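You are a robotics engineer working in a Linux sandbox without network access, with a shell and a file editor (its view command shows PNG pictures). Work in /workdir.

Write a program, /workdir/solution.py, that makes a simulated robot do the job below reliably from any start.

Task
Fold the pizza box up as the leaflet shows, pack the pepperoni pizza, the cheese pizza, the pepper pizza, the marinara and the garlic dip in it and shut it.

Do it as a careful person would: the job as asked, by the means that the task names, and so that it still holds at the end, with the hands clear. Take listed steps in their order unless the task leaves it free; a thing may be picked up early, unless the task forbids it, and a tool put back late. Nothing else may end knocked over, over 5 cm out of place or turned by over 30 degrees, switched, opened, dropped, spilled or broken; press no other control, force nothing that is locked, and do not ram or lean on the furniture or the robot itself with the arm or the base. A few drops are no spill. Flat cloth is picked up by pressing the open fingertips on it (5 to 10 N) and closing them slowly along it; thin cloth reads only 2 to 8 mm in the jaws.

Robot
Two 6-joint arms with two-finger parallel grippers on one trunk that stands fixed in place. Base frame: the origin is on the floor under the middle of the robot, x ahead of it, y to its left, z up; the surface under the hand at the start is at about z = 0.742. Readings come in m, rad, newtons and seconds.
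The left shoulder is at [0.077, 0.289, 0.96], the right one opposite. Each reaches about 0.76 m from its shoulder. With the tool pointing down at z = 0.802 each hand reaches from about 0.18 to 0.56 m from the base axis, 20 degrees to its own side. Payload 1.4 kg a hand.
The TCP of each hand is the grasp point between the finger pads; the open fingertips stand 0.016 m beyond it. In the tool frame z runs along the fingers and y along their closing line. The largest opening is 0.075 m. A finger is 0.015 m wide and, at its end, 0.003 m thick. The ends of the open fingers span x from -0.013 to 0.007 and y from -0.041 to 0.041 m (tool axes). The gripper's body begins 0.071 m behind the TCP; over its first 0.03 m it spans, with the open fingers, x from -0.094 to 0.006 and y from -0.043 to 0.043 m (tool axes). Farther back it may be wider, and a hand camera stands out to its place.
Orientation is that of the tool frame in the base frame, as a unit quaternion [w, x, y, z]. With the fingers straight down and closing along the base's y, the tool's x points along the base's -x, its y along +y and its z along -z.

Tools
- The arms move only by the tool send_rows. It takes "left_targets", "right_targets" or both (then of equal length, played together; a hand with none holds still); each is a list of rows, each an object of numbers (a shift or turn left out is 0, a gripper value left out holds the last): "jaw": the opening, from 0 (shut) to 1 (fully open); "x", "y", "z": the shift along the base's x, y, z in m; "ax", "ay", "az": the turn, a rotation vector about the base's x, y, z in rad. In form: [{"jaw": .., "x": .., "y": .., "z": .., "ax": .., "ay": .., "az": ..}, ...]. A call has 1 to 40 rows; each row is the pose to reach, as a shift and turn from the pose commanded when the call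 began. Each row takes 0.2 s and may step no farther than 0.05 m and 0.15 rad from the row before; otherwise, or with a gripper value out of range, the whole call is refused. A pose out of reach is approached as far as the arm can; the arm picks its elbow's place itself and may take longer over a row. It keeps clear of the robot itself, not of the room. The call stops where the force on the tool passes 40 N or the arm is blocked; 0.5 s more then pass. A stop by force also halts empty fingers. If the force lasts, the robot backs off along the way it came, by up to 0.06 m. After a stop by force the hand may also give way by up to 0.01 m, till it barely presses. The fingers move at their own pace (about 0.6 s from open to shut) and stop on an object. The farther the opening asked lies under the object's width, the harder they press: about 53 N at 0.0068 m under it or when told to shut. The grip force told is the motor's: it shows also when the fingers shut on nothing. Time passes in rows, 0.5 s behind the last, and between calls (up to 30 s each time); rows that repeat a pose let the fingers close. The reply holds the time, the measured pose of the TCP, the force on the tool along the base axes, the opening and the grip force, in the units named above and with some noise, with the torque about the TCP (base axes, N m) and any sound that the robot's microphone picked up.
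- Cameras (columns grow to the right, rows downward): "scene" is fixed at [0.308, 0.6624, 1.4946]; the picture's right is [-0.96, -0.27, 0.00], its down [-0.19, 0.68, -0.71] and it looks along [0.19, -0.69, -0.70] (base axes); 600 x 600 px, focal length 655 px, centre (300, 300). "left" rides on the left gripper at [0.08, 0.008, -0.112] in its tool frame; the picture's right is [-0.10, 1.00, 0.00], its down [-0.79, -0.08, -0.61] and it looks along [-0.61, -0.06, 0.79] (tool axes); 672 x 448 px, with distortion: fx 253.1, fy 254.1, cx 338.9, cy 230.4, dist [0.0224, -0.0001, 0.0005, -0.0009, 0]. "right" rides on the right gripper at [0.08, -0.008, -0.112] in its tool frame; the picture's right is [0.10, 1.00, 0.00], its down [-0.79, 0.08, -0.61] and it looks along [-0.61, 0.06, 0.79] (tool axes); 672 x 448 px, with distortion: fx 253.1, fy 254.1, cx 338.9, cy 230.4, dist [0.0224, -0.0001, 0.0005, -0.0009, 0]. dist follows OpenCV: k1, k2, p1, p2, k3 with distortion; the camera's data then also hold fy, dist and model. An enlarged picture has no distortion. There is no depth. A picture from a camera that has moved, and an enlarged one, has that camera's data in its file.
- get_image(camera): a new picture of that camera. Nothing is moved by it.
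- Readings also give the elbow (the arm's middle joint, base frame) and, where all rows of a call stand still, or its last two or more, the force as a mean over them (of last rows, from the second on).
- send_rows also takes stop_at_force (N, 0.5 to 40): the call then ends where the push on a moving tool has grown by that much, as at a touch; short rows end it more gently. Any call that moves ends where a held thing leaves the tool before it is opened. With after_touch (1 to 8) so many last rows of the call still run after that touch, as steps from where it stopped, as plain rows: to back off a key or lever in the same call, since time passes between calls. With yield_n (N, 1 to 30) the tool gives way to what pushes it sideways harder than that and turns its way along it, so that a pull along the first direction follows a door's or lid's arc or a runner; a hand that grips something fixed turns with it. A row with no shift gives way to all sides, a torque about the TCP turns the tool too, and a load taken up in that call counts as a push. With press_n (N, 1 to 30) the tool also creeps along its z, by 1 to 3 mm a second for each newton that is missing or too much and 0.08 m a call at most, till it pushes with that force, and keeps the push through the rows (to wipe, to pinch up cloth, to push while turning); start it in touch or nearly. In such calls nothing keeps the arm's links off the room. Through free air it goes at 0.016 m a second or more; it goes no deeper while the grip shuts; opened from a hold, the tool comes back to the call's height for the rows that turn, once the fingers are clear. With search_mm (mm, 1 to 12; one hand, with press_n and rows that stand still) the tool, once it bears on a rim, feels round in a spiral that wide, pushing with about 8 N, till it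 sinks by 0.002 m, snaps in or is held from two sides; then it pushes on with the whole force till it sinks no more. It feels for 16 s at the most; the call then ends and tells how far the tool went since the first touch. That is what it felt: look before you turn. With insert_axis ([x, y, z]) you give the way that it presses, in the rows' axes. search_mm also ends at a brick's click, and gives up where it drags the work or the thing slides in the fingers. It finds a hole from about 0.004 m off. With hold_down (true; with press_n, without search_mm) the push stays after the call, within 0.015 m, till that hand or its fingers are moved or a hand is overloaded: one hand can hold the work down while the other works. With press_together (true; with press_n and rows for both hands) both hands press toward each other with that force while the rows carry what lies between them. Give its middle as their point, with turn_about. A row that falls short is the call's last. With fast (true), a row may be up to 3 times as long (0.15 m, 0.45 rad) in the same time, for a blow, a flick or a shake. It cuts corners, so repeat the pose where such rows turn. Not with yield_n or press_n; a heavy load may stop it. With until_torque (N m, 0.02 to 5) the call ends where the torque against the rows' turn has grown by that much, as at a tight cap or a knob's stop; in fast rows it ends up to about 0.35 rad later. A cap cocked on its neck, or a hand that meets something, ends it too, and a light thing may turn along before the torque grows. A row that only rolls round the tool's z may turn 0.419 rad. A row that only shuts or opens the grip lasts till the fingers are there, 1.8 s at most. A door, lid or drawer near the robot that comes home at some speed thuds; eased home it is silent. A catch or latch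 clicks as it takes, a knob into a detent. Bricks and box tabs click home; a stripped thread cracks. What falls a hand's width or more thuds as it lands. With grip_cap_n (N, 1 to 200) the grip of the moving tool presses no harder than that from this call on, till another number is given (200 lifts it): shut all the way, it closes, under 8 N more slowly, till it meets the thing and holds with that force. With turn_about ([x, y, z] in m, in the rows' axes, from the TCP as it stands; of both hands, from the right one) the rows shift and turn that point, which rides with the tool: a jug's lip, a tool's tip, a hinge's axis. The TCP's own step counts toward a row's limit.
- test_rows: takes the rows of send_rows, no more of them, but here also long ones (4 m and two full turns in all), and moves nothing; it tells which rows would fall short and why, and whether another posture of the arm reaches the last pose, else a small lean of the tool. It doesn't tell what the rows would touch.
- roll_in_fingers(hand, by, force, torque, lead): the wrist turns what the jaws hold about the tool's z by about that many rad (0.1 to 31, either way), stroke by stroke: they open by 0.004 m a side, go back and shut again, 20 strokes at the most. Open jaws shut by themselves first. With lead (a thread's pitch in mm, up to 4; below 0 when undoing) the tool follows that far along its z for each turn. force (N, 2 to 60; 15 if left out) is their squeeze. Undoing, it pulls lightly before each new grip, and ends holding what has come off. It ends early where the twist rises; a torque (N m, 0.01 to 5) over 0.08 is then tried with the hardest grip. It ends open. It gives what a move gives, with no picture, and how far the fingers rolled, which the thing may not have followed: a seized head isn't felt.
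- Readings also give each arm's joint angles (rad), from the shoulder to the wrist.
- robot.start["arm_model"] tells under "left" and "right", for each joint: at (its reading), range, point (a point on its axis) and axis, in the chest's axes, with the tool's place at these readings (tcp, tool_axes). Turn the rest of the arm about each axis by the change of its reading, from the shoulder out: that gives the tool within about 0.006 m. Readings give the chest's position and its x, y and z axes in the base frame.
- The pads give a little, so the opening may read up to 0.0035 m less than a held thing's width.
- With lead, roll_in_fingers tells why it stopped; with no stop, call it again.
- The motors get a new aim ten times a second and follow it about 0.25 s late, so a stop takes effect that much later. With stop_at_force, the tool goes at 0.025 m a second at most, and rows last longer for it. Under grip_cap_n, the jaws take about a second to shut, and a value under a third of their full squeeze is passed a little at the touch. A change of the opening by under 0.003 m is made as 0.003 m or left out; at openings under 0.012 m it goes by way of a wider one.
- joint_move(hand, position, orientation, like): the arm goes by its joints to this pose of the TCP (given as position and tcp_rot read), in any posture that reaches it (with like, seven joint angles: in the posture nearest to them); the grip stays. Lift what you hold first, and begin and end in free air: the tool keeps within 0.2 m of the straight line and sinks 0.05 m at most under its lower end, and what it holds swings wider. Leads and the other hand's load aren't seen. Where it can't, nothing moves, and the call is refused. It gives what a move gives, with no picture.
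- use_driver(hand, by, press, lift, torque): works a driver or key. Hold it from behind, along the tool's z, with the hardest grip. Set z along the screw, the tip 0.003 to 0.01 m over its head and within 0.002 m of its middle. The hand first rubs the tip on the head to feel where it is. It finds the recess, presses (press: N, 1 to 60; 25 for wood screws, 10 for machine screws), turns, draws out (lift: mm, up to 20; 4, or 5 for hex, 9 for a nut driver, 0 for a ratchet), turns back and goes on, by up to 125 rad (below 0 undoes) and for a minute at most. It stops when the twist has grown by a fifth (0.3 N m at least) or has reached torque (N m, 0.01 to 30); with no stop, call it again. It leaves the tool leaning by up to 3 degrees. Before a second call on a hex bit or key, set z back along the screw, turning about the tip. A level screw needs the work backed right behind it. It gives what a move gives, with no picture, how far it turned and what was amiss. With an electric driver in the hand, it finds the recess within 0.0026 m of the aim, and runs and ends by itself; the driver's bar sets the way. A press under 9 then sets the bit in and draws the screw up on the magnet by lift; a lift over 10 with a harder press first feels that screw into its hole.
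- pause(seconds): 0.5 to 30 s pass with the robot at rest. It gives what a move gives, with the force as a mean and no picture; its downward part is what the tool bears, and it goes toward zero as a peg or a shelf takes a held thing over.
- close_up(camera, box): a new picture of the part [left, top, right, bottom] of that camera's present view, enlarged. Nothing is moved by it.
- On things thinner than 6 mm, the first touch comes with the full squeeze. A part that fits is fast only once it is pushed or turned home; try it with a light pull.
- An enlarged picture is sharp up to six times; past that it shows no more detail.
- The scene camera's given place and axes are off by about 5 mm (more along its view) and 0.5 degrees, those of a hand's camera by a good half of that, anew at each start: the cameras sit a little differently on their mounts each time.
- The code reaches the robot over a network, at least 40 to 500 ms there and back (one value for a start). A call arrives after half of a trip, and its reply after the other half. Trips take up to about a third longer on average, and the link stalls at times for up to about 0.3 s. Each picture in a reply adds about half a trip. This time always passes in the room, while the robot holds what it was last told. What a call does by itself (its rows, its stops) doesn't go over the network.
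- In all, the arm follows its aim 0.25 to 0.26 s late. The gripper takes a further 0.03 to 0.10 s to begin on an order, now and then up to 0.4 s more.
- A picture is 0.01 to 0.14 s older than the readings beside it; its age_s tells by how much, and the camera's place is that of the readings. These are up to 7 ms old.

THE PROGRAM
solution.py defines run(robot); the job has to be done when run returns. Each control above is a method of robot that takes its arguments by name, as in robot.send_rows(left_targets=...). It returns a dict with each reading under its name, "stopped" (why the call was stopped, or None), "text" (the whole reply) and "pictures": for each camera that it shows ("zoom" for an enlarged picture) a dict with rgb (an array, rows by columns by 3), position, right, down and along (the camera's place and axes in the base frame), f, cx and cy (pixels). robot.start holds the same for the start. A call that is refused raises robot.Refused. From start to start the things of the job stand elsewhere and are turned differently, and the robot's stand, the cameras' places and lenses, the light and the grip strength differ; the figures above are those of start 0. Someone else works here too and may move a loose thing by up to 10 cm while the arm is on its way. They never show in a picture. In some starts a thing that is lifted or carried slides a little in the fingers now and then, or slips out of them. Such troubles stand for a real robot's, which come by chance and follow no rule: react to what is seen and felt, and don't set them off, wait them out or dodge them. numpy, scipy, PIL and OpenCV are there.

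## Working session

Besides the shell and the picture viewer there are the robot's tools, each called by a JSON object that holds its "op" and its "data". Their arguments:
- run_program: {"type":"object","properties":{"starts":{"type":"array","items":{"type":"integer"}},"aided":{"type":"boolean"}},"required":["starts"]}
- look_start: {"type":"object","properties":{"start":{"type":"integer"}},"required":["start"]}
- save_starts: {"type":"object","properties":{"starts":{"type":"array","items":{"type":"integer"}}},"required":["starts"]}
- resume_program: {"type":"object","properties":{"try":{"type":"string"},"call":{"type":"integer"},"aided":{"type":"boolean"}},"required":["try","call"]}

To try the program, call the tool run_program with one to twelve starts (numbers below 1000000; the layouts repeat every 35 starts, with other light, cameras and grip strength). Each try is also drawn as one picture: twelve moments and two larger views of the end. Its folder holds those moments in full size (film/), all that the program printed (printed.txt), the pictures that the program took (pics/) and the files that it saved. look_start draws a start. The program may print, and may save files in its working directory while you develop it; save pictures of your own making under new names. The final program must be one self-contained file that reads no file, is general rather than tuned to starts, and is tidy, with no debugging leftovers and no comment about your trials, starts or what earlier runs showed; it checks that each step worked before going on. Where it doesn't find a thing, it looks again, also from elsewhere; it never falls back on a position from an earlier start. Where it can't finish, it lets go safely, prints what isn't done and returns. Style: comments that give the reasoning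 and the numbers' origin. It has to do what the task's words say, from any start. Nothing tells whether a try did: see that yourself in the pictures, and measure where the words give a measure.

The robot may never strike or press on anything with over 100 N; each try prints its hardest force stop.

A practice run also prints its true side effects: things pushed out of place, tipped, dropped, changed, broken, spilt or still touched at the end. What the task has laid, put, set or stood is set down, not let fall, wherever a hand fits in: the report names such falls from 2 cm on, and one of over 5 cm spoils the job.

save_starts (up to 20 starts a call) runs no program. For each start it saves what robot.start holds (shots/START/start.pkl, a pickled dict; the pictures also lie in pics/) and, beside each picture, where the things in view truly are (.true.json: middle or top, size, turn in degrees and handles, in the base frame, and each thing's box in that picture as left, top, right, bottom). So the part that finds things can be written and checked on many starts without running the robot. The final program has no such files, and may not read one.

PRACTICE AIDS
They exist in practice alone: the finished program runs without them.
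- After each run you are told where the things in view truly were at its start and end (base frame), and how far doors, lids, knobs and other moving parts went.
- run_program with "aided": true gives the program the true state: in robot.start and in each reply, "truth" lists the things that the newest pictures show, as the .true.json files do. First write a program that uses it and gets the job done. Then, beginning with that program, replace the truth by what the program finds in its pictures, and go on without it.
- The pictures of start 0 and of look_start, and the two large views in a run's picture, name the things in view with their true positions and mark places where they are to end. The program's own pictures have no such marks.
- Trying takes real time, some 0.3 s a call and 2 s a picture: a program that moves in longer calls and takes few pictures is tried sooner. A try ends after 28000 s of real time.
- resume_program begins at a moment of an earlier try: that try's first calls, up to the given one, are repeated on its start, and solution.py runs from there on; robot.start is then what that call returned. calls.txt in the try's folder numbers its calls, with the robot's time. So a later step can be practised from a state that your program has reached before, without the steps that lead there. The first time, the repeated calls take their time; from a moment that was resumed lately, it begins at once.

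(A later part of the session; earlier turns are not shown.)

```bash
cd /workdir && cat src/09_fold.py src/10_front.py
```

```text
# ---------------------------------------------------------------------------------------------
# Folding. A crease takes about 0.15 N m. Pushed with a fingertip, that bends the soft arm by
# centimetres; turned in a pinch, by a degree. So flaps are pinched wherever the wrist allows.
# ---------------------------------------------------------------------------------------------

def survey(cell):
    """Find the blank, and by it the errors of both arms and all cameras."""
    belief = cell.belief
    find_box(belief, cell.scene)
    for hand in HANDS:
        belief.see_fingertips(View(hand, cell.robot.start["pictures"][hand]))
    for hand, s in zip(HANDS, (1, -1)):
        cell.lane = belief.box
        cell.inspect(hand)
        for point, heading in (((-40, s * 80, 0), s * 30), ((90, s * 70, 0), -s * 30), ((60, -s * 70, 0), -s * 60)):
            view = cell.view_of(hand, apply(belief.box, point), 200, heading)
            belief.see_fingertips(view)
            belief.see_box(view)
    cell.lane = belief.box


def prise_path(belief, name, tilt, along, lean, flip, dip=4.0):
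    """One fingertip pins the blank, the other pad catches a flap's edge, and the hand tips over.

    The outer tip first dips to the table, a card's thickness (2.3 degrees) lower, and bears on it a little.
    """
    frame, width = belief.box @ crease_frame(name, along), width_of(name)
    gap, spare, force = OPEN - 1, 6, 24
    pin = np.array([0, spare + width - gap, CARD / 2 + 5.5 * sin(abs(lean))])

    def step(angle, span, push):
        step = fingers_at(frame, pin + rx(angle) @ (0, span / 2, 0), rx(angle) @ ry(lean) @ rz(flip), span)
        return bearing_on(step, apply(frame, pin + (0, 20, 0)), (0, 0, -push))

    def span(angle):    # well under the distance from the pinning tip to the flap's edge
        return -pin[1] * cos(angle) + np.sqrt(width ** 2 - (pin[1] * sin(angle)) ** 2) - 18

    down = [raised(step(-dip, gap, 0), 25), step(-dip, gap, 0), step(-dip, gap, force)]
    lift = [step(angle, span(angle), force) for angle in np.linspace(0, tilt, 4)]
    leave = [step(tilt, gap, force / 2), step(tilt, gap, 0), raised(step(tilt, gap, 0), 25)]
    return down, [step(-dip, span(0), force)], lift, leave


def prise(cell, name, tilt, places):
    """Bend a flap that lies flat far enough for a finger to get at its edge."""
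    belief = cell.belief
    options = [(abs(along) / 30 + abs(lean) / 4 + less / 3, partial(prise_path, belief, name, tilt - less, along, lean, flip))
               for along, lean, flip, less in itertools.product(places, (0, -12, 12), (0, 180), (0, 8, 15))]
    hand, make = cell.reach_for(options, touching=(name, PANELS[name][0]))
    dip = 4.0
    for _ in range(3):
        down, [catch], lift, leave = make(dip)
        cell.move(hand, down, speed=50)
        cell.move(hand, [catch], speed=20, rest=4, grip_cap_n=13)
        show(cell,hand,f'caught {dip}')
        if belief.gap(hand) > catch.gap + 4:
            break
        # The hand has moved toward the tip that bore the whole load.
        dip += 1.5 * np.sign(cell.arms[hand].lag() @ (belief.box @ crease_frame(name))[:3, 1])
        cell.move(hand, [raised(catch, 0), raised(catch, 12)], speed=50)
    else:
        raise Trouble(f"the fingers don't catch the edge of the {name}")
    cell.move(hand, lift, speed=100)
    show(cell,hand,'lifted')
    cell.move(hand, leave, speed=80)
    belief.box_may_slide(5)
    belief.assume(name, 20, 10)
    cell.inspect(hand)


Grip = namedtuple("Grip", "along radius slant flip depth skew")


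def pinch_step(belief, name, grip, folds, skew=0.0, spare=0.0):
    """The hand on a panel, with the creases at these angles.

    The fingers cross the panel's edge at (along, radius) of its crease's frame and reach that
    depth over it, slanted in its plane from square to the crease. With a skew the panel stands
    across the jaws: its edge on the outer pad, and the inner fingertip on its face.
    """
    frame = (belief.panels(folds)[name] @ crease_frame(name, grip.along)
             @ pose((0, grip.radius, -CARD / 2), rx(skew - 90) @ ry(grip.slant)))
    gap = grip.depth * cos(grip.slant) * np.tan(np.radians(skew)) + CARD / cos(skew)
    return fingers_at(frame, (0, -gap / 2, -grip.depth), rz(grip.flip), min(gap + spare, OPEN),
                      squeeze=not spare, folds=folds)


def spaced(first, last, spacing=15):
    return np.linspace(first, last, 2 + int(abs(last - first) / spacing))


def fold_path(belief, name, grip, farthest, others, weight_at=None):
    first, final = belief[name], 0.6 * farthest

    def step(angle, skew=0.0):
        step = pinch_step(belief, name, grip, {**others, name: angle}, skew)
        return step if weight_at is None else bearing_on(step, apply(belief.box, weight_at), (0, 0, -4))

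    around = pinch_step(belief, name, grip, {}, grip.skew, 18)
    shut = pinch_step(belief, name, grip, {}, grip.skew)
    upright = [step(first + grip.skew - skew, skew) for skew in spaced(grip.skew, 0)[1:]]
    over = [step(angle) for angle in spaced(first + grip.skew, farthest)[1:]]
    back = [step(angle) for angle in spaced(farthest, final)[1:]]
    free = pinch_step(belief, name, grip, {**others, name: final}, spare=30)
    return ([drawn_back(around, grip.depth + 20), around], [shut] + upright, over,
            back + [raised(back[-1], 0), free, drawn_back(free, grip.depth + 20)])


def fold(cell, name, options, enough, grip_force=25, held=()):
    """Pinch a flap and bend it beyond its place. If it went far enough, hold it while the crease sets."""
    belief = cell.belief
    hand, make = cell.reach_for(options, touching=[name], held=held)
    near, upright, over, leave = make()
    cell.move(hand, near, speed=60)
    cell.move(hand, upright[:1], rest=2, grip_cap_n=25)
    cell.move(hand, upright[1:], speed=50, rest=2)
    cell.check_pinch(hand)
    cell.move(hand, over, speed=90, grip_cap_n=grip_force)
    show(cell,hand,'over')
    if over[-1].folds[name] >= enough:
        cell.wait(30)
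    cell.move(hand, leave, speed=90)
    belief.box_may_slide(6)
    for crease, angle in leave[-1].folds.items():
        belief.assume(crease, angle, 10 if carries(name, crease) else 3)
    cell.inspect(hand)


def fold_flap(cell, name, farthest, places, others):
    belief = cell.belief
    prise(cell, name, 48 if name == "lip" else 40, places)
    depth = np.clip(width_of(name) * sin(belief[name]) - 2, 10, 20)
    options = [(abs(along) / 30 + abs(slant) / 8 + abs(lean) / 8,
                partial(fold_path, belief, name, Grip(along, width_of(name), slant, flip, depth, max(0, 90 - lean - belief[name])), farthest, others))
               for along, slant, flip, lean in itertools.product(places, (0, -15, 15, -28, 28), (0, 180), (0, 8, -8))]
    fold(cell, name, options, 0, grip_force=40)


def fold_ear(cell, name):
    belief = cell.belief
    wall = PANELS[name][0]
    up = np.sign(crease_frame(name)[1, 0] * crease_frame(name)[1, 3])    # the way along the crease to the top edge
    for _ in range(3):
        if belief[name] > 68:
            return
        options = [(abs(slant) / 8 + less / 3,
                    partial(fold_path, belief, name, Grip(up * 22, 40, up * 90 + slant, flip, 23, 0), 138 - less,
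                            {wall: 88}, crease_frame(wall)[:3, 3]))
                   for slant, flip, less in itertools.product((0, -15, 15), (0, 180), (0, 10, 25, 45, 60))
                   if 0.64 * (138 - less) - 13 > belief[name] + 5 or less == 0]
        fold(cell, name, options, 125, grip_force=45, held=ANYWHERE)


def carry_path(belief, wall, grip, stages):
    """Hold the box by a wall and take it through these poses and crease angles."""
    around = pinch_step(belief, wall, grip, {}, spare=20)
    held = [pinch_step(belief, wall, grip, stage) for stage in [{}, *stages]]
    free = pinch_step(belief, wall, grip, stages[-1], spare=20)
    return [drawn_back(around, grip.depth + 20), around], held, [free, drawn_back(free, grip.depth + 20)]


def place_in_lane(cell, x):
    """The box's pose on its first line, with its middle this far ahead of the robot."""
    place = cell.lane @ pose(((x - cell.lane[0, 3]) / cell.lane[0, 0], 0, 0))
    place[2, 3] = cell.belief["box"][2]
    return place


def slide_path(belief, wall, grip, goal):
    return carry_path(belief, wall, grip, [{"box": between(belief.box, goal, share)} for share in (0.5, 1)])


def slide_box(cell, x):
    belief, goal = cell.belief, place_in_lane(cell, x)
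    options = [(abs(along - 40) / 30 + abs(slant) / 15, partial(slide_path, belief, wall, Grip(s * along, WALL, slant, flip, 25, 0), goal))
               for (wall, s), along, slant, flip in itertools.product(zip(HANDS, (1, -1)), (0, -35, 35), (0, -15, 15, -30, 30), (0, 180))]
    hand, make = cell.reach_for(options, touching=HANDS)
    near, held, leave = make()
    cell.move(hand, near, speed=60)
    cell.move(hand, held[:1], rest=2, grip_cap_n=50)
    cell.move(hand, held[1:], speed=80)
    cell.work(hand, held[-1:], most=4)
    cell.move(hand, leave, speed=80)
    belief.state[belief.part["box"][[0, 1, 5]]] = *goal[:2, 3], np.degrees(rotvec(goal[:3, :3])[2])
    belief.box_may_slide(6)
    cell.inspect(hand)


def tipped(box, crease, angle):
    """The box's pose when it is tipped over one of the base's creases."""
    frame = crease_frame(crease)
    return box @ about(frame[:3, 3], -np.radians(angle) * frame[:3, 0])


def tip_path(belief, wall, grip, crease, farthest):
    first, final = belief[crease], 0.5 * farthest
    stages = [{"box": tipped(belief.box, crease, angle), crease: max(angle, first)} for angle in spaced(0, farthest)[1:]]
    stages += [{"box": tipped(belief.box, crease, angle), crease: max(angle, final)} for angle in spaced(farthest, 0)[1:]]
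    return carry_path(belief, wall, grip, stages)


def tip_box(cell, crease, farthest, hold=0):
    """Tip the box by a side wall, so that the table bends the panels beyond a crease."""
    belief = cell.belief
    options = [(abs(along) / 30 + abs(slant) / 15 + less,
                partial(tip_path, belief, wall, Grip(along, WALL, slant, flip, 28, 0), crease, farthest - less))
               for wall, along, slant, flip, less in itertools.product(HANDS, (0, -35, 35), (0, -15, 15, -30, 30, -48, 48), (0, 180), (0, 10, 20))]
    hand, make = cell.reach_for(options, touching=HANDS)
    near, held, leave = make()
    cell.move(hand, near, speed=60)
    cell.move(hand, held[:1], rest=2, grip_cap_n=50)
    n=len(held)//2+1
    cell.move(hand, held[1:n], speed=80);show(cell,hand,'tipped');snap(cell,r=250)
    cell.wait(hold)
    cell.move(hand, held[n:] + leave, speed=80)
    belief.box_may_slide(8)
    belief.assume(crease, leave[-1].folds[crease], 10)
    cell.inspect(hand)


def hook_inner_wall(cell):
    belief = cell.belief
    skew = 90 - belief["front"] - belief["top"] - belief["inner"]
    options = [(abs(along) / 15 + abs(slant) / 10 + less / 4,
                partial(fold_path, belief, "inner", Grip(along, width_of("inner"), slant, flip, 17 / cos(slant), skew), 95 - less, {"front": belief["front"]}))
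               for along, slant, flip, less in itertools.product((0, -15, 15), (0, -15, 15, -28, 28), (0, 180), (0, 10, 20))]
    fold(cell, "inner", options, 180)


Poise = namedtuple("Poise", "along lean slant flip")


def push_step(belief, name, poise, folds, width, overlap, gap, force):
    """The outer finger, or both when shut, behind a panel and reaching so far in from its edge."""
    panel = belief.panels(folds)[name] @ crease_frame(name, poise.along)
    rotation = (belief.box @ crease_frame(name))[:3, :3] @ rx(poise.lean)
    _, radial, inward = panel[:3, :3].T
    _, outward, up = rotation.T
    # A panel that overhangs the fingertip bears on the finger with its edge.
    point = apply(panel, (0, width, -CARD / 2)) - overlap * (up if up @ inward > 0 else radial)
    frame = pose(point + outward * (-gap / 2 if gap else 3), rotation)
    step = fingers_at(frame, (0, 0, 0), ry(poise.slant) @ rz(poise.flip), gap, folds=folds)
    sunk = belief["box"][2] - CARD / 2 - apply(step.tool, hand_points(gap))[:, 2].min()
    # Part of the push goes toward the crease, so that a slip takes the finger away from the edge.
    return raised(step, max(sunk, 0))._replace(push=np.r_[force * (inward - 0.5 * radial), 0, 0, 0])


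def drawn_out(belief, name, step, distance):
    """The step moved level, away from a crease of the flat blank."""
    return step._replace(tool=pose(distance * (belief.box @ crease_frame(name))[:3, 1]) @ step.tool, push=NO_PUSH)


def double_path(belief, name, poise, farthest, others):
    final = {**others, name: farthest}
    stages = [{crease: belief[crease] + share * (angle - belief[crease]) for crease, angle in final.items()}
              for share in np.linspace(0, 1, 7)]
    over = [push_step(belief, name, poise, folds, width_of(name), 16, 0, 3) for folds in stages]
    behind = drawn_out(belief, name, over[0], 12)
    press = bearing_on(over[-1], apply(over[-1].tool, TIP), (0, 0, -6))
    return [raised(behind, 35), behind], over, [press], [raised(step, 6) for step in over[:2:-1]] + [raised(over[3], 45)]


def double_over(cell, name, poises, others):
    """Push a standing flap right over onto its neighbour, so that it rests beyond the square."""
    belief = cell.belief
    options = [(abs(poise.along) / 15 + abs(poise.slant) / 10 + abs(poise.lean + 10) / 10,
                partial(double_path, belief, name, poise, 162, others)) for poise in poises]
    hand, make = cell.reach_for(options, [name, PANELS[name][0], *others], held=ANYWHERE)
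    near, over, press, leave = make()
    cell.move(hand, near, speed=60)
    cell.work(hand, over, stride=9)
    cell.move(hand, press, rest=2);show(cell,hand,'doubled')
    cell.wait(30);show(cell,hand,'held')
    cell.move(hand, leave, speed=80)
    belief.box_may_slide(4)
    belief.assume(name, 95, 10)
    for crease in others:
        belief.assume(crease, 4, 4)
    cell.inspect(hand)


def roll_path(belief, poise):
    ridge = width_of("front") + width_of("top")

    def lifting(angle, lean, gap=OPEN - 1):
        return push_step(belief, "front", poise._replace(lean=lean), {"front": angle}, ridge, 14, gap, 4)

    def pressing(angles, lean, force, **more):
        """The finger on the lid's side presses the inner wall down; the other one backs the front wall."""
        folds = dict(zip(("front", "top", "inner"), angles))
        panels = panel_poses({**belief.angles, **folds})
        point = apply(panels["inner"], (-132.5 - 35, poise.along, -CARD / 2))
        corners = apply(panels["top"], [(-125.8, poise.along, -CARD / 2), (-132.5, poise.along, -CARD / 2)])
        across = ry(lean)[:, 0]
        gap = ((point - corners) @ across).max()
        return fingers_at(belief.box, point - across * gap / 2, ry(lean) @ rx(-poise.slant) @ rz(90 + poise.flip), gap,
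                          (0, 0, -force), folds=folds, **more)

    rise = [lifting(angle, poise.lean) for angle in spaced(belief["front"], 86)]
    behind = drawn_out(belief, "front", rise[0], 10)
    over = [lifting(87, -26), lifting(87, -26, 42)]
    down = [pressing((85, 10, 106), -8, 4), pressing((87, 10, 120), 0, 4), pressing((89, 20, 126), 0, 4)]
    shut = pressing((90, 57, 123), 0, 0, squeeze=True)
    return ([drawn_back(behind, 65), behind], rise + over + down,
            [bearing_on(raised(shut, 6), apply(shut.tool, TIP), (0, 0, -12))])


def ridge_path(belief, y, slant, lean):
    step = fingers_at(belief.box, (-70.5, y, WALL + 4), rx(slant) @ ry(lean))
    return ([raised(step, 25), raised(step, 4)],
            [bearing_on(step, apply(step.tool, TIP), belief.box[:3, :3] @ (0.15, 0, -1) * force) for force in (8, 24, 33)])


def lock_front(cell, holder, shut):
    """Press the rolled wall down with the other hand till its tabs click, and tell whether they did."""
    belief, hand, s = cell.belief, OTHER[holder], 1 if holder == "right" else -1
    paths = [(abs(y - 55) / 15 + slant / 10 + lean / 5, partial(ridge_path, belief, s * y, -s * slant, -lean))
             for y, slant, lean in itertools.product((55, 70), (0, 10, 20, 30, 40), (0, 8))]
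    cost, make = Planner(cell, hand, ("top", "inner", "front")).best((dislike, make()[0], make) for dislike, make in paths)
    if cost > cell.TOO_TIGHT:
        raise Trouble("no arm can press the front wall down")
    note('ridge',cost,make.args[1:])
    cell.lift_off(hand)
    cell.arrive(hand, make()[0][0], belief["box"][:2], True)
    near, (touch, firm, hard) = make()
    cell.move(hand, near + [touch], speed=40, rest=2)
    clicks, loose = cell.clicks, raised(shut, 0)._replace(squeeze=False)
    # Squeezing brings the tabs over their slots but also jams them, so the jaws are set to just
    # over three cards' thickness. Should the tabs miss, the jaws work them to and fro.
    for gap, press in ((9.5, firm), (9.5, hard), (4, hard), (10, hard), (4, hard), (16, hard)):
        if cell.clicks < clicks + 2:
            cell.move(holder, [loose._replace(gap=gap)], rest=3)
            cell.move(hand, [press], speed=40, rest=12);show(cell,hand,f'press {gap}')
    cell.move(hand, near[::-1], speed=60)
    return cell.clicks > clicks


def roll_front(cell):
    belief = cell.belief
    options = [(abs(y) / 15 + abs(slant - 38) / 4 + (lean + 24) / 4, partial(roll_path, belief, Poise(y, lean, slant, flip)))
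               for y, lean, slant, flip in itertools.product((0, -8, 8), (-24, -16, -8), (30, 38, 45), (0, 180))]
    hand, make = cell.reach_for(options, ("inner", "top", "front"), ["left"], held=ON_BASE)
    near, roll, [shut] = make()
    cell.move(hand, near, speed=60)
    cell.work(hand, roll, stride=10, most=18, grip_cap_n=45)
    cell.move(hand, [shut], speed=40, rest=10);show(cell,hand,'shut')
    if not 5 < belief.gap(hand) < 16:
        raise Trouble("the front wall hasn't rolled over")
    for name, angle in {**shut.folds, "left front ear": 90, "right front ear": 90, "left": 89, "right": 89}.items():
        belief.assume(name, angle, 1)
    locked = lock_front(cell, hand, shut)
    free = raised(shut, 0)._replace(gap=25 if locked else OPEN - 1, squeeze=False)
    cell.move(hand, [free, drawn_back(free, 65)], speed=60)
    for name, angle in zip(("front", "top", "inner"), (89.5, 82, 97) if locked else (52, 31, 89)):
        belief.assume(name, angle, 0.5 if locked else 5)
    cell.inspect(hand)
```

```bash
cd /workdir && cat src/05_view.py src/06_belief.py src/07_find.py
```

```text
# ---------------------------------------------------------------------------------------------
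# Pictures.
# ---------------------------------------------------------------------------------------------

class View:
    """A picture with its lens, its stated pose and its edges."""

    NORMAL_WEIGHT = 20.0    # a radian between two edges counts as so many pixels

    def __init__(self, camera, picture):
        self.camera = camera
        self.rgb = np.asarray(picture["rgb"])
        self.size = np.array(self.rgb.shape[1::-1])
        self.focal = np.array([picture["f"], picture.get("fy", picture["f"])])
        self.centre = np.array([picture["cx"], picture["cy"]]) - 0.5
        self.distortion = picture.get("dist", [0] * 5)
        axes = np.c_[picture["right"], picture["down"], picture["along"]]
        self.stated = pose(1000 * np.array(picture["position"]), turn(rotvec(axes)))
        self.find_edges()

    def project(self, points):
        """Pixels of points in the camera's frame."""
        flat = points[..., :2] / np.maximum(points[..., 2:], 1)
        radius2 = np.minimum(np.sum(flat ** 2, -1, keepdims=True), 4)
        k1, k2, p1, p2, _ = self.distortion
        skew = np.array([p2, p1])
        bent = flat * (1 + k1 * radius2 + k2 * radius2 ** 2 + 2 * (flat @ skew)[..., None]) + radius2 * skew
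        return bent * self.focal + self.centre

    def within(self, pixels, margin=3):
        return np.all((pixels > margin) & (pixels < self.size - 1 - margin), -1)

    def find_edges(self):
        """Edges with normals that point off the card.

        The darkest colour channel, less the excess of green, is high on white card and low on
        the table, on the card's brown cut faces and on anything coloured.
        """
        image = cv2.GaussianBlur(self.rgb.astype(np.float32), (0, 0), 0.8)
        green = np.maximum(image[..., 1] - (image[..., 0] + image[..., 2]) / 2, 0)
        white = np.log(np.maximum(image.min(2) - green, 0) + 60)
        gx, gy = cv2.Sobel(white, -1, 1, 0) / 8, cv2.Sobel(white, -1, 0, 1) / 8
        rows, columns = np.nonzero(cv2.Canny(np.int16(gx * 1e4), np.int16(gy * 1e4), 120, 240, L2gradient=True))
        normals = -unit(np.c_[gx[rows, columns], gy[rows, columns]])
        pixels = np.c_[columns, rows].astype(float)
        before, peak, after = (map_coordinates(np.hypot(gx, gy), (pixels + k * normals).T[::-1], order=1,
                                               mode="nearest") for k in (-1, 0, 1))
        offset = 0.5 * (before - after) / np.minimum(before - 2 * peak + after, -1e-6)
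        edges = np.c_[pixels + normals * np.clip(offset, -0.7, 0.7)[:, None], self.NORMAL_WEIGHT * normals]
        # Shading on card stays under this slope. Stronger edges are filed a second time, far from the rest.
        strong = edges[peak > 0.06]
        self.tree = cKDTree(np.r_[np.c_[edges, np.zeros(len(edges))], np.c_[strong, np.full(len(strong), 1000)]])

    def nearest(self, pixels, normals, strong, reach):
        """Distance across to the nearest edge of like direction and strength, and whether one is in reach."""
        kind = np.broadcast_to(np.c_[self.NORMAL_WEIGHT * normals, 1000 * strong], (*pixels.shape[:-1], 3))
        distance, index = self.tree.query(np.concatenate([pixels, kind], -1), distance_upper_bound=reach)
        found = np.isfinite(distance)
        across = np.sum((self.tree.data[np.where(found, index, 0), :2] - pixels) * normals, -1)
        return np.where(found, across, 0), found

    def fingertip(self, guess):
        """The top of the dark finger that rises to about this pixel, or None."""
        half, zoom = 22, 4
        patch = cv2.getRectSubPix(self.rgb.max(2), (2 * half + 1, 2 * half + 1), tuple(map(float, guess)))
        patch = cv2.resize(patch, None, fx=zoom, fy=zoom, interpolation=cv2.INTER_CUBIC)
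        dark, light = np.percentile(patch[-zoom * 3:], 10), np.percentile(patch[:zoom * half], 40)
        _, labels = cv2.connectedComponents(np.uint8(patch < (dark + light) / 2))
        rows, columns = np.nonzero(labels == labels[-1, np.argmin(patch[-1])])
        if light < dark + 40 or rows.min() < zoom:
            return None
        top = np.array([columns[rows < rows.min() + 1.5 * zoom].mean() + 0.5, rows.min()])
        return guess + top / zoom - 0.5 - half


# ---------------------------------------------------------------------------------------------
# One Kalman filter for the box's pose, its crease angles, and the errors of arms and cameras.
# The box itself is the calibration target: every picture of it also tells where that hand is.
# ---------------------------------------------------------------------------------------------

def small_motion(values):
    """The pose for a shift (mm) and a rotation vector (degrees)."""
    return pose(values[:3], turn(np.radians(values[3:])))


def twists(frame):
    """(velocity at the origin, spin) for a mm along, and a degree about, each axis of a frame."""
    axes = frame[:3, :3].T
    return np.r_[np.c_[axes, np.zeros((3, 3))], hinge_twists(frame[:3, 3], axes)]


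def hinge_twists(points, axes):
    return np.radians(np.c_[np.cross(points, axes), axes])


class Belief:
    # Standard deviations (mm, degrees) before anything has been seen, after the robot's data.
    # "play" is what the model leaves out; it is drawn anew for each picture.
    ARM_SPREAD = {"joints": [1.2, 1.2, 1.2, 3, 2, 2], "foot": [8, 4, 3, 0.8, 0.8, 0.1],
                  "mount": [3, 3, 3, 0.3, 0.3, 0.3], "play": [0.5, 0.5, 0.5, 0.2, 0.2, 0.2]}
    # Creases in a row are sought together, over these angles.
    ROWS = [("front", "top", "inner"), ("back", "lid")]
    RANGES = {"front": range(0, 97, 6), "top": (3, 35, 82), "inner": range(0, 131, 8),
              "back": range(0, 91, 6), "lid": range(-9, 100, 3)}
    WRIST_SAG = 0.0075    # degrees that the wrist's hinge gives per mm of the hand's overhang

    def __init__(self, start, chains):
        self.chains, self.reading = chains, start
        self.locked = set()    # the creases that the front wall's tabs hold fast
        spread = {"box": [15, 15, 8, 0.01, 0.01, 3], "scene": [5, 5, 10, 0.5, 0.5, 0.5]}
        spread.update({name: [0.01] for name in CREASES})
        spread.update({(hand, name): values for hand in HANDS for name, values in self.ARM_SPREAD.items()})
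        ends = np.cumsum([len(values) for values in spread.values()])
        self.part = {name: np.arange(end - len(values), end) for (name, values), end in zip(spread.items(), ends)}
        self.state = np.zeros(ends[-1])
        self.covariance = np.diag(np.concatenate(list(spread.values())) ** 2.0)

    def __getitem__(self, name):
        values = self.state[self.part[name]]
        return values if len(values) > 1 else values[0]

    def spread(self, name):
        return np.sqrt(self.covariance[self.part[name], self.part[name]]).squeeze()

    def loosen(self, name, spread):
        self.covariance[self.part[name], self.part[name]] += np.square(spread)

    def assume(self, name, value, spread):
        """Forget what was known about a part of the state."""
        self.state[self.part[name]] = value
        self.covariance[self.part[name]] = self.covariance[:, self.part[name]] = 0
        self.loosen(name, spread)

    def vague(self):
        return [name for name in CREASES if self.spread(name) > 8]

    def box_may_slide(self, distance):
        self.loosen("box", [distance, distance, 0, 0, 0, distance / 2])

    @property
    def box(self):
        x, y, z, roll, pitch, yaw = self["box"]
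        return pose((x, y, z), turn(np.radians([roll, pitch, 0])) @ rz(yaw))

    @property
    def angles(self):
        return {name: self[name] for name in CREASES}

    def panels(self, changes):
        """Each panel's pose, were some crease angles or the box's pose different."""
        box = changes.get("box", self.box)
        return {name: box @ frame for name, frame in panel_poses({**self.angles, **changes}).items()}

    def edges(self, changes):
        """The points of the blank's edges, were some crease angles or the box's pose different."""
        frames = np.array(list(self.panels(changes).values()))[EDGE_PANEL]
        return np.einsum("nij,nj->ni", frames[:, :3, :3], EDGE_POINT) + frames[:, :3, 3]

    def joints(self, hand):
        return self.chains[hand].solve(read_pose(self.reading, hand))    # finer than their own readings

    def gap(self, hand):
        return 1000 * self.reading[hand + "_finger_gap"]

    def offsets(self, hand, joints):
        """By how much the joints truly stand beyond their readings."""
        offsets = self[hand, "joints"]
        offsets[3] += self.WRIST_SAG * (74 + 56 * np.sin(joints[4])) * np.sin(joints[1:4].sum())
        return np.radians(offsets)

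    def foot(self, hand):
        """The motion that takes an arm's base from its stated pose to its true one."""
        point = self.chains[hand].points[0]
        return pose(point) @ small_motion(self[hand, "foot"]) @ pose(-point)

    def tool_at(self, hand, joints):
        """The tool's true pose at these joint readings."""
        return self.foot(hand) @ self.chains[hand].forward(joints + self.offsets(hand, joints))[0]

    def joints_for(self, hand, tool):
        joints = self.chains[hand].solve(inverse(self.foot(hand)) @ tool)
        return joints - self.offsets(hand, joints - self.offsets(hand, joints))

    def tool(self, hand):
        return self.tool_at(hand, self.joints(hand))

    def camera(self, view):
        """The true pose of a view's camera, and its twist for each entry of the state."""
        slopes, hand = np.zeros((len(self.state), 6)), view.camera
        if hand == "scene":
            slopes[self.part["scene"]] = twists(view.stated)
            return view.stated @ small_motion(self["scene"]), slopes
        tool = self.tool(hand) @ small_motion(self[hand, "play"])
        camera = tool @ self.mount(view)
        _, points, axes = self.chains[hand].forward(self.joints(hand))
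        for name, rows in (("joints", hinge_twists(points, axes)), ("foot", twists(pose(points[0]))),
                           ("mount", twists(camera)), ("play", twists(tool))):
            slopes[self.part[hand, name]] = rows
        return camera, slopes

    def mount(self, view):
        return inverse(read_pose(self.reading, view.camera)) @ view.stated @ small_motion(self[view.camera, "mount"])

    def measure(self, slopes, errors, spread):
        gain = self.covariance @ slopes.T @ np.linalg.inv(slopes @ self.covariance @ slopes.T
                                                          + spread ** 2 * np.eye(len(errors)))
        self.state = self.state + gain @ errors
        self.covariance = self.covariance - gain @ slopes @ self.covariance

    def see_fingertips(self, view):
        """Find a hand camera's mount from its own fingertips. Tells whether they were seen."""
        apex = self.gap(view.camera) / 2 + 1.7    # half a fingertip's thickness outside the gap
        tips = apply(inverse(self.mount(view)), [(6, apex, 15.5), (6, -apex, 15.5)])
        expected = view.project(tips)
        seen = [view.fingertip(pixel) for pixel in expected]
        if any(pixel is None for pixel in seen):
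            return False
        slopes, errors = np.zeros((4, len(self.state))), (seen - expected).ravel()
        slopes[:, self.part[view.camera, "mount"]] = np.transpose(
            [(view.project(apply(small_motion(-0.1 * step), tips)) - expected).ravel() / 0.1 for step in np.eye(6)])
        if errors @ np.linalg.solve(slopes @ self.covariance @ slopes.T + 0.25 * np.eye(4), errors) > 20:
            return False
        self.measure(slopes, errors, 0.5)
        return True

    def arm_solids(self, hand, joints=None):
        joints = self.joints(hand) if joints is None else joints
        links = link_solids(*self.chains[hand].forward(joints)[1:])
        return hand_solids(self.tool_at(hand, joints), self.gap(hand)) + links

    def robot_solids(self, camera):
        """The parts of the robot that may hide things from a camera."""
        solids = [(np.eye(4), block((-200, -400, 745), (145, 400, 865)))]
        for hand in HANDS:
            solids += hand_solids(self.tool(hand), self.gap(hand), False) if hand == camera else self.arm_solids(hand)
        return solids

    def outline(self, view, index, solids=None):
        """These points of the cut edges as a view should show them; with solids, only the visible ones."""
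        camera, slopes = self.camera(view)
        eye, to_camera = camera[:3, 3], inverse(camera)
        frames = np.array(list(self.panels({}).values()))
        frame = frames[EDGE_PANEL[index]]
        points = np.einsum("nij,nj->ni", frame[:, :3, :3], EDGE_POINT[index]) + frame[:, :3, 3]
        outward = np.einsum("nij,nj->ni", frame[:, :3, :3], EDGE_NORMAL[index])
        facing = np.sum(unit(eye - points) * frame[:, :3, 2], 1)
        face = frame[:, :3, 2] * np.sign(facing)[:, None]
        points = points + face * CARD / 2    # the rim of the face that is turned to the camera
        local = apply(to_camera, points)
        pixels = view.project(local)
        along = view.project(apply(to_camera, points + np.cross(face, outward))) - pixels
        normals = unit(along[:, ::-1] * [-1, 1])
        # Where the brown cut face shows, the edge is strong. Where it doesn't, card before card has no edge.
        cut = np.sum((view.project(apply(to_camera, points - face * CARD)) - pixels) * normals, 1) * ~EDGE_CREASED[index]
        keep = np.ones(len(index), bool)
        if solids is not None:
            creased, slot = EDGE_CREASED[index], EDGE_PANEL[index] == 0
            keep = (local[:, 2] > 25) & view.within(pixels) & ~(slot & (self["top"] > 60))
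            # Outer faces that look sideways are as dark as the table.
            keep &= np.where(facing < 0, (face[:, 2] > 0.5) | (cut > 1.2), ~creased)
            ends = points + 0.3 * face + 0.3 * outward
            for blocker, planes in solids:
                keep[keep] = ~hides(blocker, planes, eye, ends[keep], 3)
            bare = (cut < 0.5) & ~slot    # the table shows through the base's slots
            ends[bare] = 2 * (points + 3 * outward)[bare] - eye
            for blocker, planes in zip(frames, PANEL_SOLIDS):
                keep[keep] = ~hides(blocker, planes, eye, ends[keep], 0)
        return Outline(index[keep], points[keep], local[keep], pixels[keep], normals[keep], cut[keep] > 1.2,
                       np.minimum(np.linalg.norm(along[keep], axis=1), 1), camera, slopes, frames)

    def edge_slopes(self, view, line):
        """Pixels that each edge point moves across its edge, per unit of each entry of the state."""
        gradient = np.transpose([np.sum((view.project(line.local + 0.1 * step) - line.pixels) * line.normals, 1) / 0.1
                                 for step in np.eye(3)]) @ line.camera[:3, :3].T
        wrench = np.c_[gradient, np.cross(line.points, gradient)]
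        slopes = -wrench @ line.slopes.T
        slopes[:, self.part["box"]] = wrench @ twists(pose(self["box"][:3])).T
        for number, (name, (_, point, axis, _)) in enumerate(PANELS.items()):
            if name != "base":
                frame = line.frames[number]
                twist = hinge_twists(apply(frame, [(*point, 0)]), [frame[:3, :3] @ (*axis, 0)])
                slopes[:, self.part[name]] = wrench @ twist.T * CARRIES[number, EDGE_PANEL[line.index]][:, None]
        return slopes

    def support(self, view, line, blur=1.5):
        """For each edge point, from 0 to 1, how well the picture bears it out."""
        across, found = view.nearest(line.pixels, line.normals, line.strong, 2 * blur + 4)
        return found * np.exp(-0.5 * (across / blur) ** 2)

    def evidence(self, view, line, blur=1.5):
        """Edges that are seen count for a pose, those that are missing count against it."""
        return np.sum(line.weights * (self.support(view, line, blur) - 0.3))

    def sweep(self, view, names, solids):
        """Try creases at all angles, with a mild liking for the expected ones, and keep the best."""
        entries = np.concatenate([self.part[name] for name in names])
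        expected, spread = self.state[entries], np.array([self.spread(name) for name in names])
        edges, scores = np.flatnonzero(carried_edges(*names)), {}
        for angles in itertools.product(*(self.RANGES.get(name, range(-39, 150, 3)) for name in names)):
            self.state[entries] = angles
            scores[angles] = (self.evidence(view, self.outline(view, edges, solids), 3)
                              - 3 * np.log1p(0.5 * np.sum(((angles - expected) / spread) ** 2)))
        self.state[entries] = max(scores, key=scores.get)

    def refine(self, view, edges, prior, stiffness, solids):
        """Draw the state onto the picture's edges, by Gauss-Newton steps that trust ever less."""
        for round_, blur in enumerate((8, 5, 3, 2, 1.5, 1.2, 1.2)):
            line = self.outline(view, edges, solids) if round_ in (0, 3, 5) else self.outline(view, line.index)
            across, found = view.nearest(line.pixels, line.normals, line.strong, 2.5 * blur + 4)
            # Neighbouring points err together, so each counts as if it were 1.5 px off at least.
            weights = line.weights * found / (1 + (across / blur) ** 2) ** 2 / max(blur, 1.5) ** 2
            slopes = self.edge_slopes(view, line)
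            information = stiffness + slopes.T @ (slopes * weights[:, None])
            self.state = self.state + np.linalg.solve(
                information, slopes.T @ (weights * across) - stiffness @ (self.state - prior))
        change = self.state - prior
        score = self.evidence(view, self.outline(view, edges, solids)) - 0.5 * change @ stiffness @ change
        return score, self.state, information

    def fit(self, view, solids):
        """Fit the parts of the box whose shape is known, then seek each vague crease by itself.

        A crease stays vague unless its own edges are plainly seen.
        """
        for hand in HANDS:
            self.assume((hand, "play"), 0, self.ARM_SPREAD["play"])
        prior, stiffness = self.state.copy(), np.linalg.inv(self.covariance)
        vague = self.vague()
        edges = np.flatnonzero(~carried_edges(*vague))
        line = self.outline(view, edges, solids)
        # Edges only draw from nearby, so start from the most promising of many random states too.
        draws = np.random.default_rng(0).standard_normal((600, len(prior))) @ np.linalg.cholesky(self.covariance).T
        for name in vague:
            draws[:, self.part[name]] = 0
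        some = slice(None, None, 1 + len(line.index) // 120)
        shifts = draws @ self.edge_slopes(view, line)[some].T
        across, found = view.nearest(line.pixels[some] + shifts[..., None] * line.normals[some], line.normals[some],
                                     line.strong[some], 12)
        promise = (found * np.exp(-0.5 * (across / 5) ** 2)) @ line.weights[some]
        results = []
        for self.state in [prior, *(prior + draws[np.argsort(-promise)[:3]])]:
            results.append(self.refine(view, edges, prior, stiffness, solids))
        _, self.state, information = max(results, key=lambda result: result[0])
        for name in list(vague):
            row = [other for other in self.row_of(name) if other in vague]
            others = [other for other in vague if other not in row]
            if row[:1] != [name] or any(carries(other, name) for other in others):
                continue
            before = self.state.copy()
            self.sweep(view, row, solids)
            _, _, sharper = self.refine(view, np.flatnonzero(carried_edges(name) | ~carried_edges(*others)), prior, stiffness, solids)
            line = self.outline(view, np.flatnonzero(carried_edges(name)), solids)
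            borne = np.bincount(EDGE_PANEL[line.index], line.weights * (self.support(view, line) - 0.45), len(PANELS))
            plain = [other for other, best in zip(PANELS, np.maximum(borne, CARRIES @ borne)) if other in row and best > 2]
            if name in plain:
                vague, information = [other for other in vague if other not in plain], sharper
            else:
                self.state = before
        spreads = {name: self.spread(name) for name in vague}
        self.covariance = np.linalg.inv(information)
        self.covariance = (self.covariance + self.covariance.T) / 2
        for name, spread in spreads.items():
            self.assume(name, prior[self.part[name]], spread)

    def row_of(self, name):
        return next((row for row in self.ROWS if name in row), (name,))

    def see_box(self, view, least=0.75):
        """Take a picture in if the box can be made to fit it, and tell whether it could.

        The crease of a panel whose edges are missing is doubted and sought anew; failing that,
        the box's place is doubted.
        """
        state, covariance, vague = self.state, self.covariance, self.vague()
        solids, fits = self.robot_solids(view.camera), []
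        for slide, share in ((0, least), (12, 0.8)):
            doubted = set()
            for _ in range(3):
                self.state, self.covariance = state.copy(), covariance.copy()
                self.box_may_slide(slide)
                for name in set(CREASES) - self.locked:    # bent creases creep a little
                    self.loosen(name, 10 if name in doubted else 0.7 * (abs(self[name]) > 4))
                self.fit(view, solids)
                line = self.outline(view, np.flatnonzero(~carried_edges(*set(vague) & set(self.vague()))), solids)
                due, seen = (np.bincount(EDGE_PANEL[line.index], weights, len(PANELS))
                             for weights in (line.weights, line.weights * self.support(view, line)))
                self.share=seen.sum()/max(due.sum(),1);self.doubted=sorted(doubted);tell_fit(self,view)
                if seen.sum() > max(share * due.sum(), 15):
                    fits.append((seen.sum() - 0.3 * due.sum() - 2 * len(doubted), self.state, self.covariance))
                lacking = np.maximum(0.5 * due - seen, CARRIES @ (0.5 * due - seen))
                missing = {other for name, lack in zip(CREASES, lacking[1:]) if lack > 2 for other in self.row_of(name)}
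                if missing <= doubted | self.locked:
                    break
                doubted |= missing
            if fits:
                break
        _, self.state, self.covariance = max(fits, key=lambda fit: fit[0], default=(0, state, covariance))
        return bool(fits)


Outline = namedtuple("Outline", "index points local pixels normals strong weights camera slopes frames")


# ---------------------------------------------------------------------------------------------
# Finding things on the table, in pictures redrawn as seen from above.
# ---------------------------------------------------------------------------------------------

def from_above(belief, view, xs, ys, height):
    """A view's colours over a level grid (rows along x), and where the robot doesn't hide them."""
    camera, _ = belief.camera(view)
    points = np.stack([*np.meshgrid(xs, ys, indexing="ij"), np.full((len(xs), len(ys)), height)], -1)
    local = apply(inverse(camera), points)
    pixels = view.project(local).astype(np.float32)
    coarse = points[::3, ::3]
    hidden = np.zeros(coarse.shape[:2], np.uint8)
    for frame, planes in belief.robot_solids(view.camera):
        hidden |= hides(frame, planes, camera[:3, 3], coarse.reshape(-1, 3), 3).reshape(hidden.shape)
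    hidden = np.repeat(np.repeat(hidden, 3, 0), 3, 1)[:len(xs), :len(ys)]
    colours = cv2.remap(view.rgb, pixels, None, cv2.INTER_LINEAR).astype(np.float32)
    return colours, view.within(pixels) & (local[..., 2] > 25) & (hidden == 0)


def find_box(belief, view):
    """Seek the box wherever the arms could work on it, and tell whether it was found.

    It is tried where its shape, as the camera would see it, best matches what is white.
    """
    step, height = 3.0, belief["box"][2]
    xs, ys = np.arange(-70, 930, step), np.arange(-750, 550, step)
    colours, seen = from_above(belief, view, xs, ys, height)
    green = colours[..., 1] - (colours[..., 0] + colours[..., 2]) / 2
    table = seen & (green > 0.06 * colours[..., 1]) & (colours[..., 1] >= colours[..., 0])
    level = np.median(colours[table].min(1)) if table.any() else 120
    white = seen & ~table & (colours.min(2) > level) & (colours.min(2) > 0.75 * colours.max(2))
    evidence = np.float32(white) - np.float32(seen & ~white) * np.where(table, 1, 0.3).astype(np.float32)
    eye = belief.camera(view)[0][:3, 3] - belief["box"][:3]
    origin, places = np.array([90, 115]), []
    for yaw in range(-60, 61, 3):
        shape = np.zeros((215, 210), np.uint8)
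        for name, frame in panel_poses(belief.angles).items():
            corners = apply(frame, [(x, y, 0) for x, y in PANELS[name][3]]) @ rz(yaw).T
            corners = (eye + (corners - eye) * eye[2] / (eye[2] - corners[:, 2:]))[:, :2] / step + origin
            cv2.fillConvexPoly(shape, np.int32(corners[:, ::-1].round()), 1)
        # Card inside the outline and none in a band of 2 cm round it.
        template = 2 * np.float32(shape) - cv2.dilate(shape, np.ones((15, 15)))
        _, score, _, (column, row) = cv2.minMaxLoc(cv2.matchTemplate(evidence, template, cv2.TM_CCORR))
        places.append((score, xs[row + origin[0]], ys[column + origin[1]], yaw))
    state, covariance, tried = belief.state, belief.covariance, []
    for _, *place in sorted(places, reverse=True):
        if len(tried) < 3 and all(np.abs(np.subtract(place, other) * (1, 1, 2)).max() > 12 for other in tried):
            tried.append(place)
            belief.state, belief.covariance = state.copy(), covariance.copy()
            belief.state[belief.part["box"][[0, 1, 5]]] = place
            belief.box_may_slide(10)
            if belief.see_box(view, 0.7):
                return True
    belief.state, belief.covariance = state, covariance
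    return False
```

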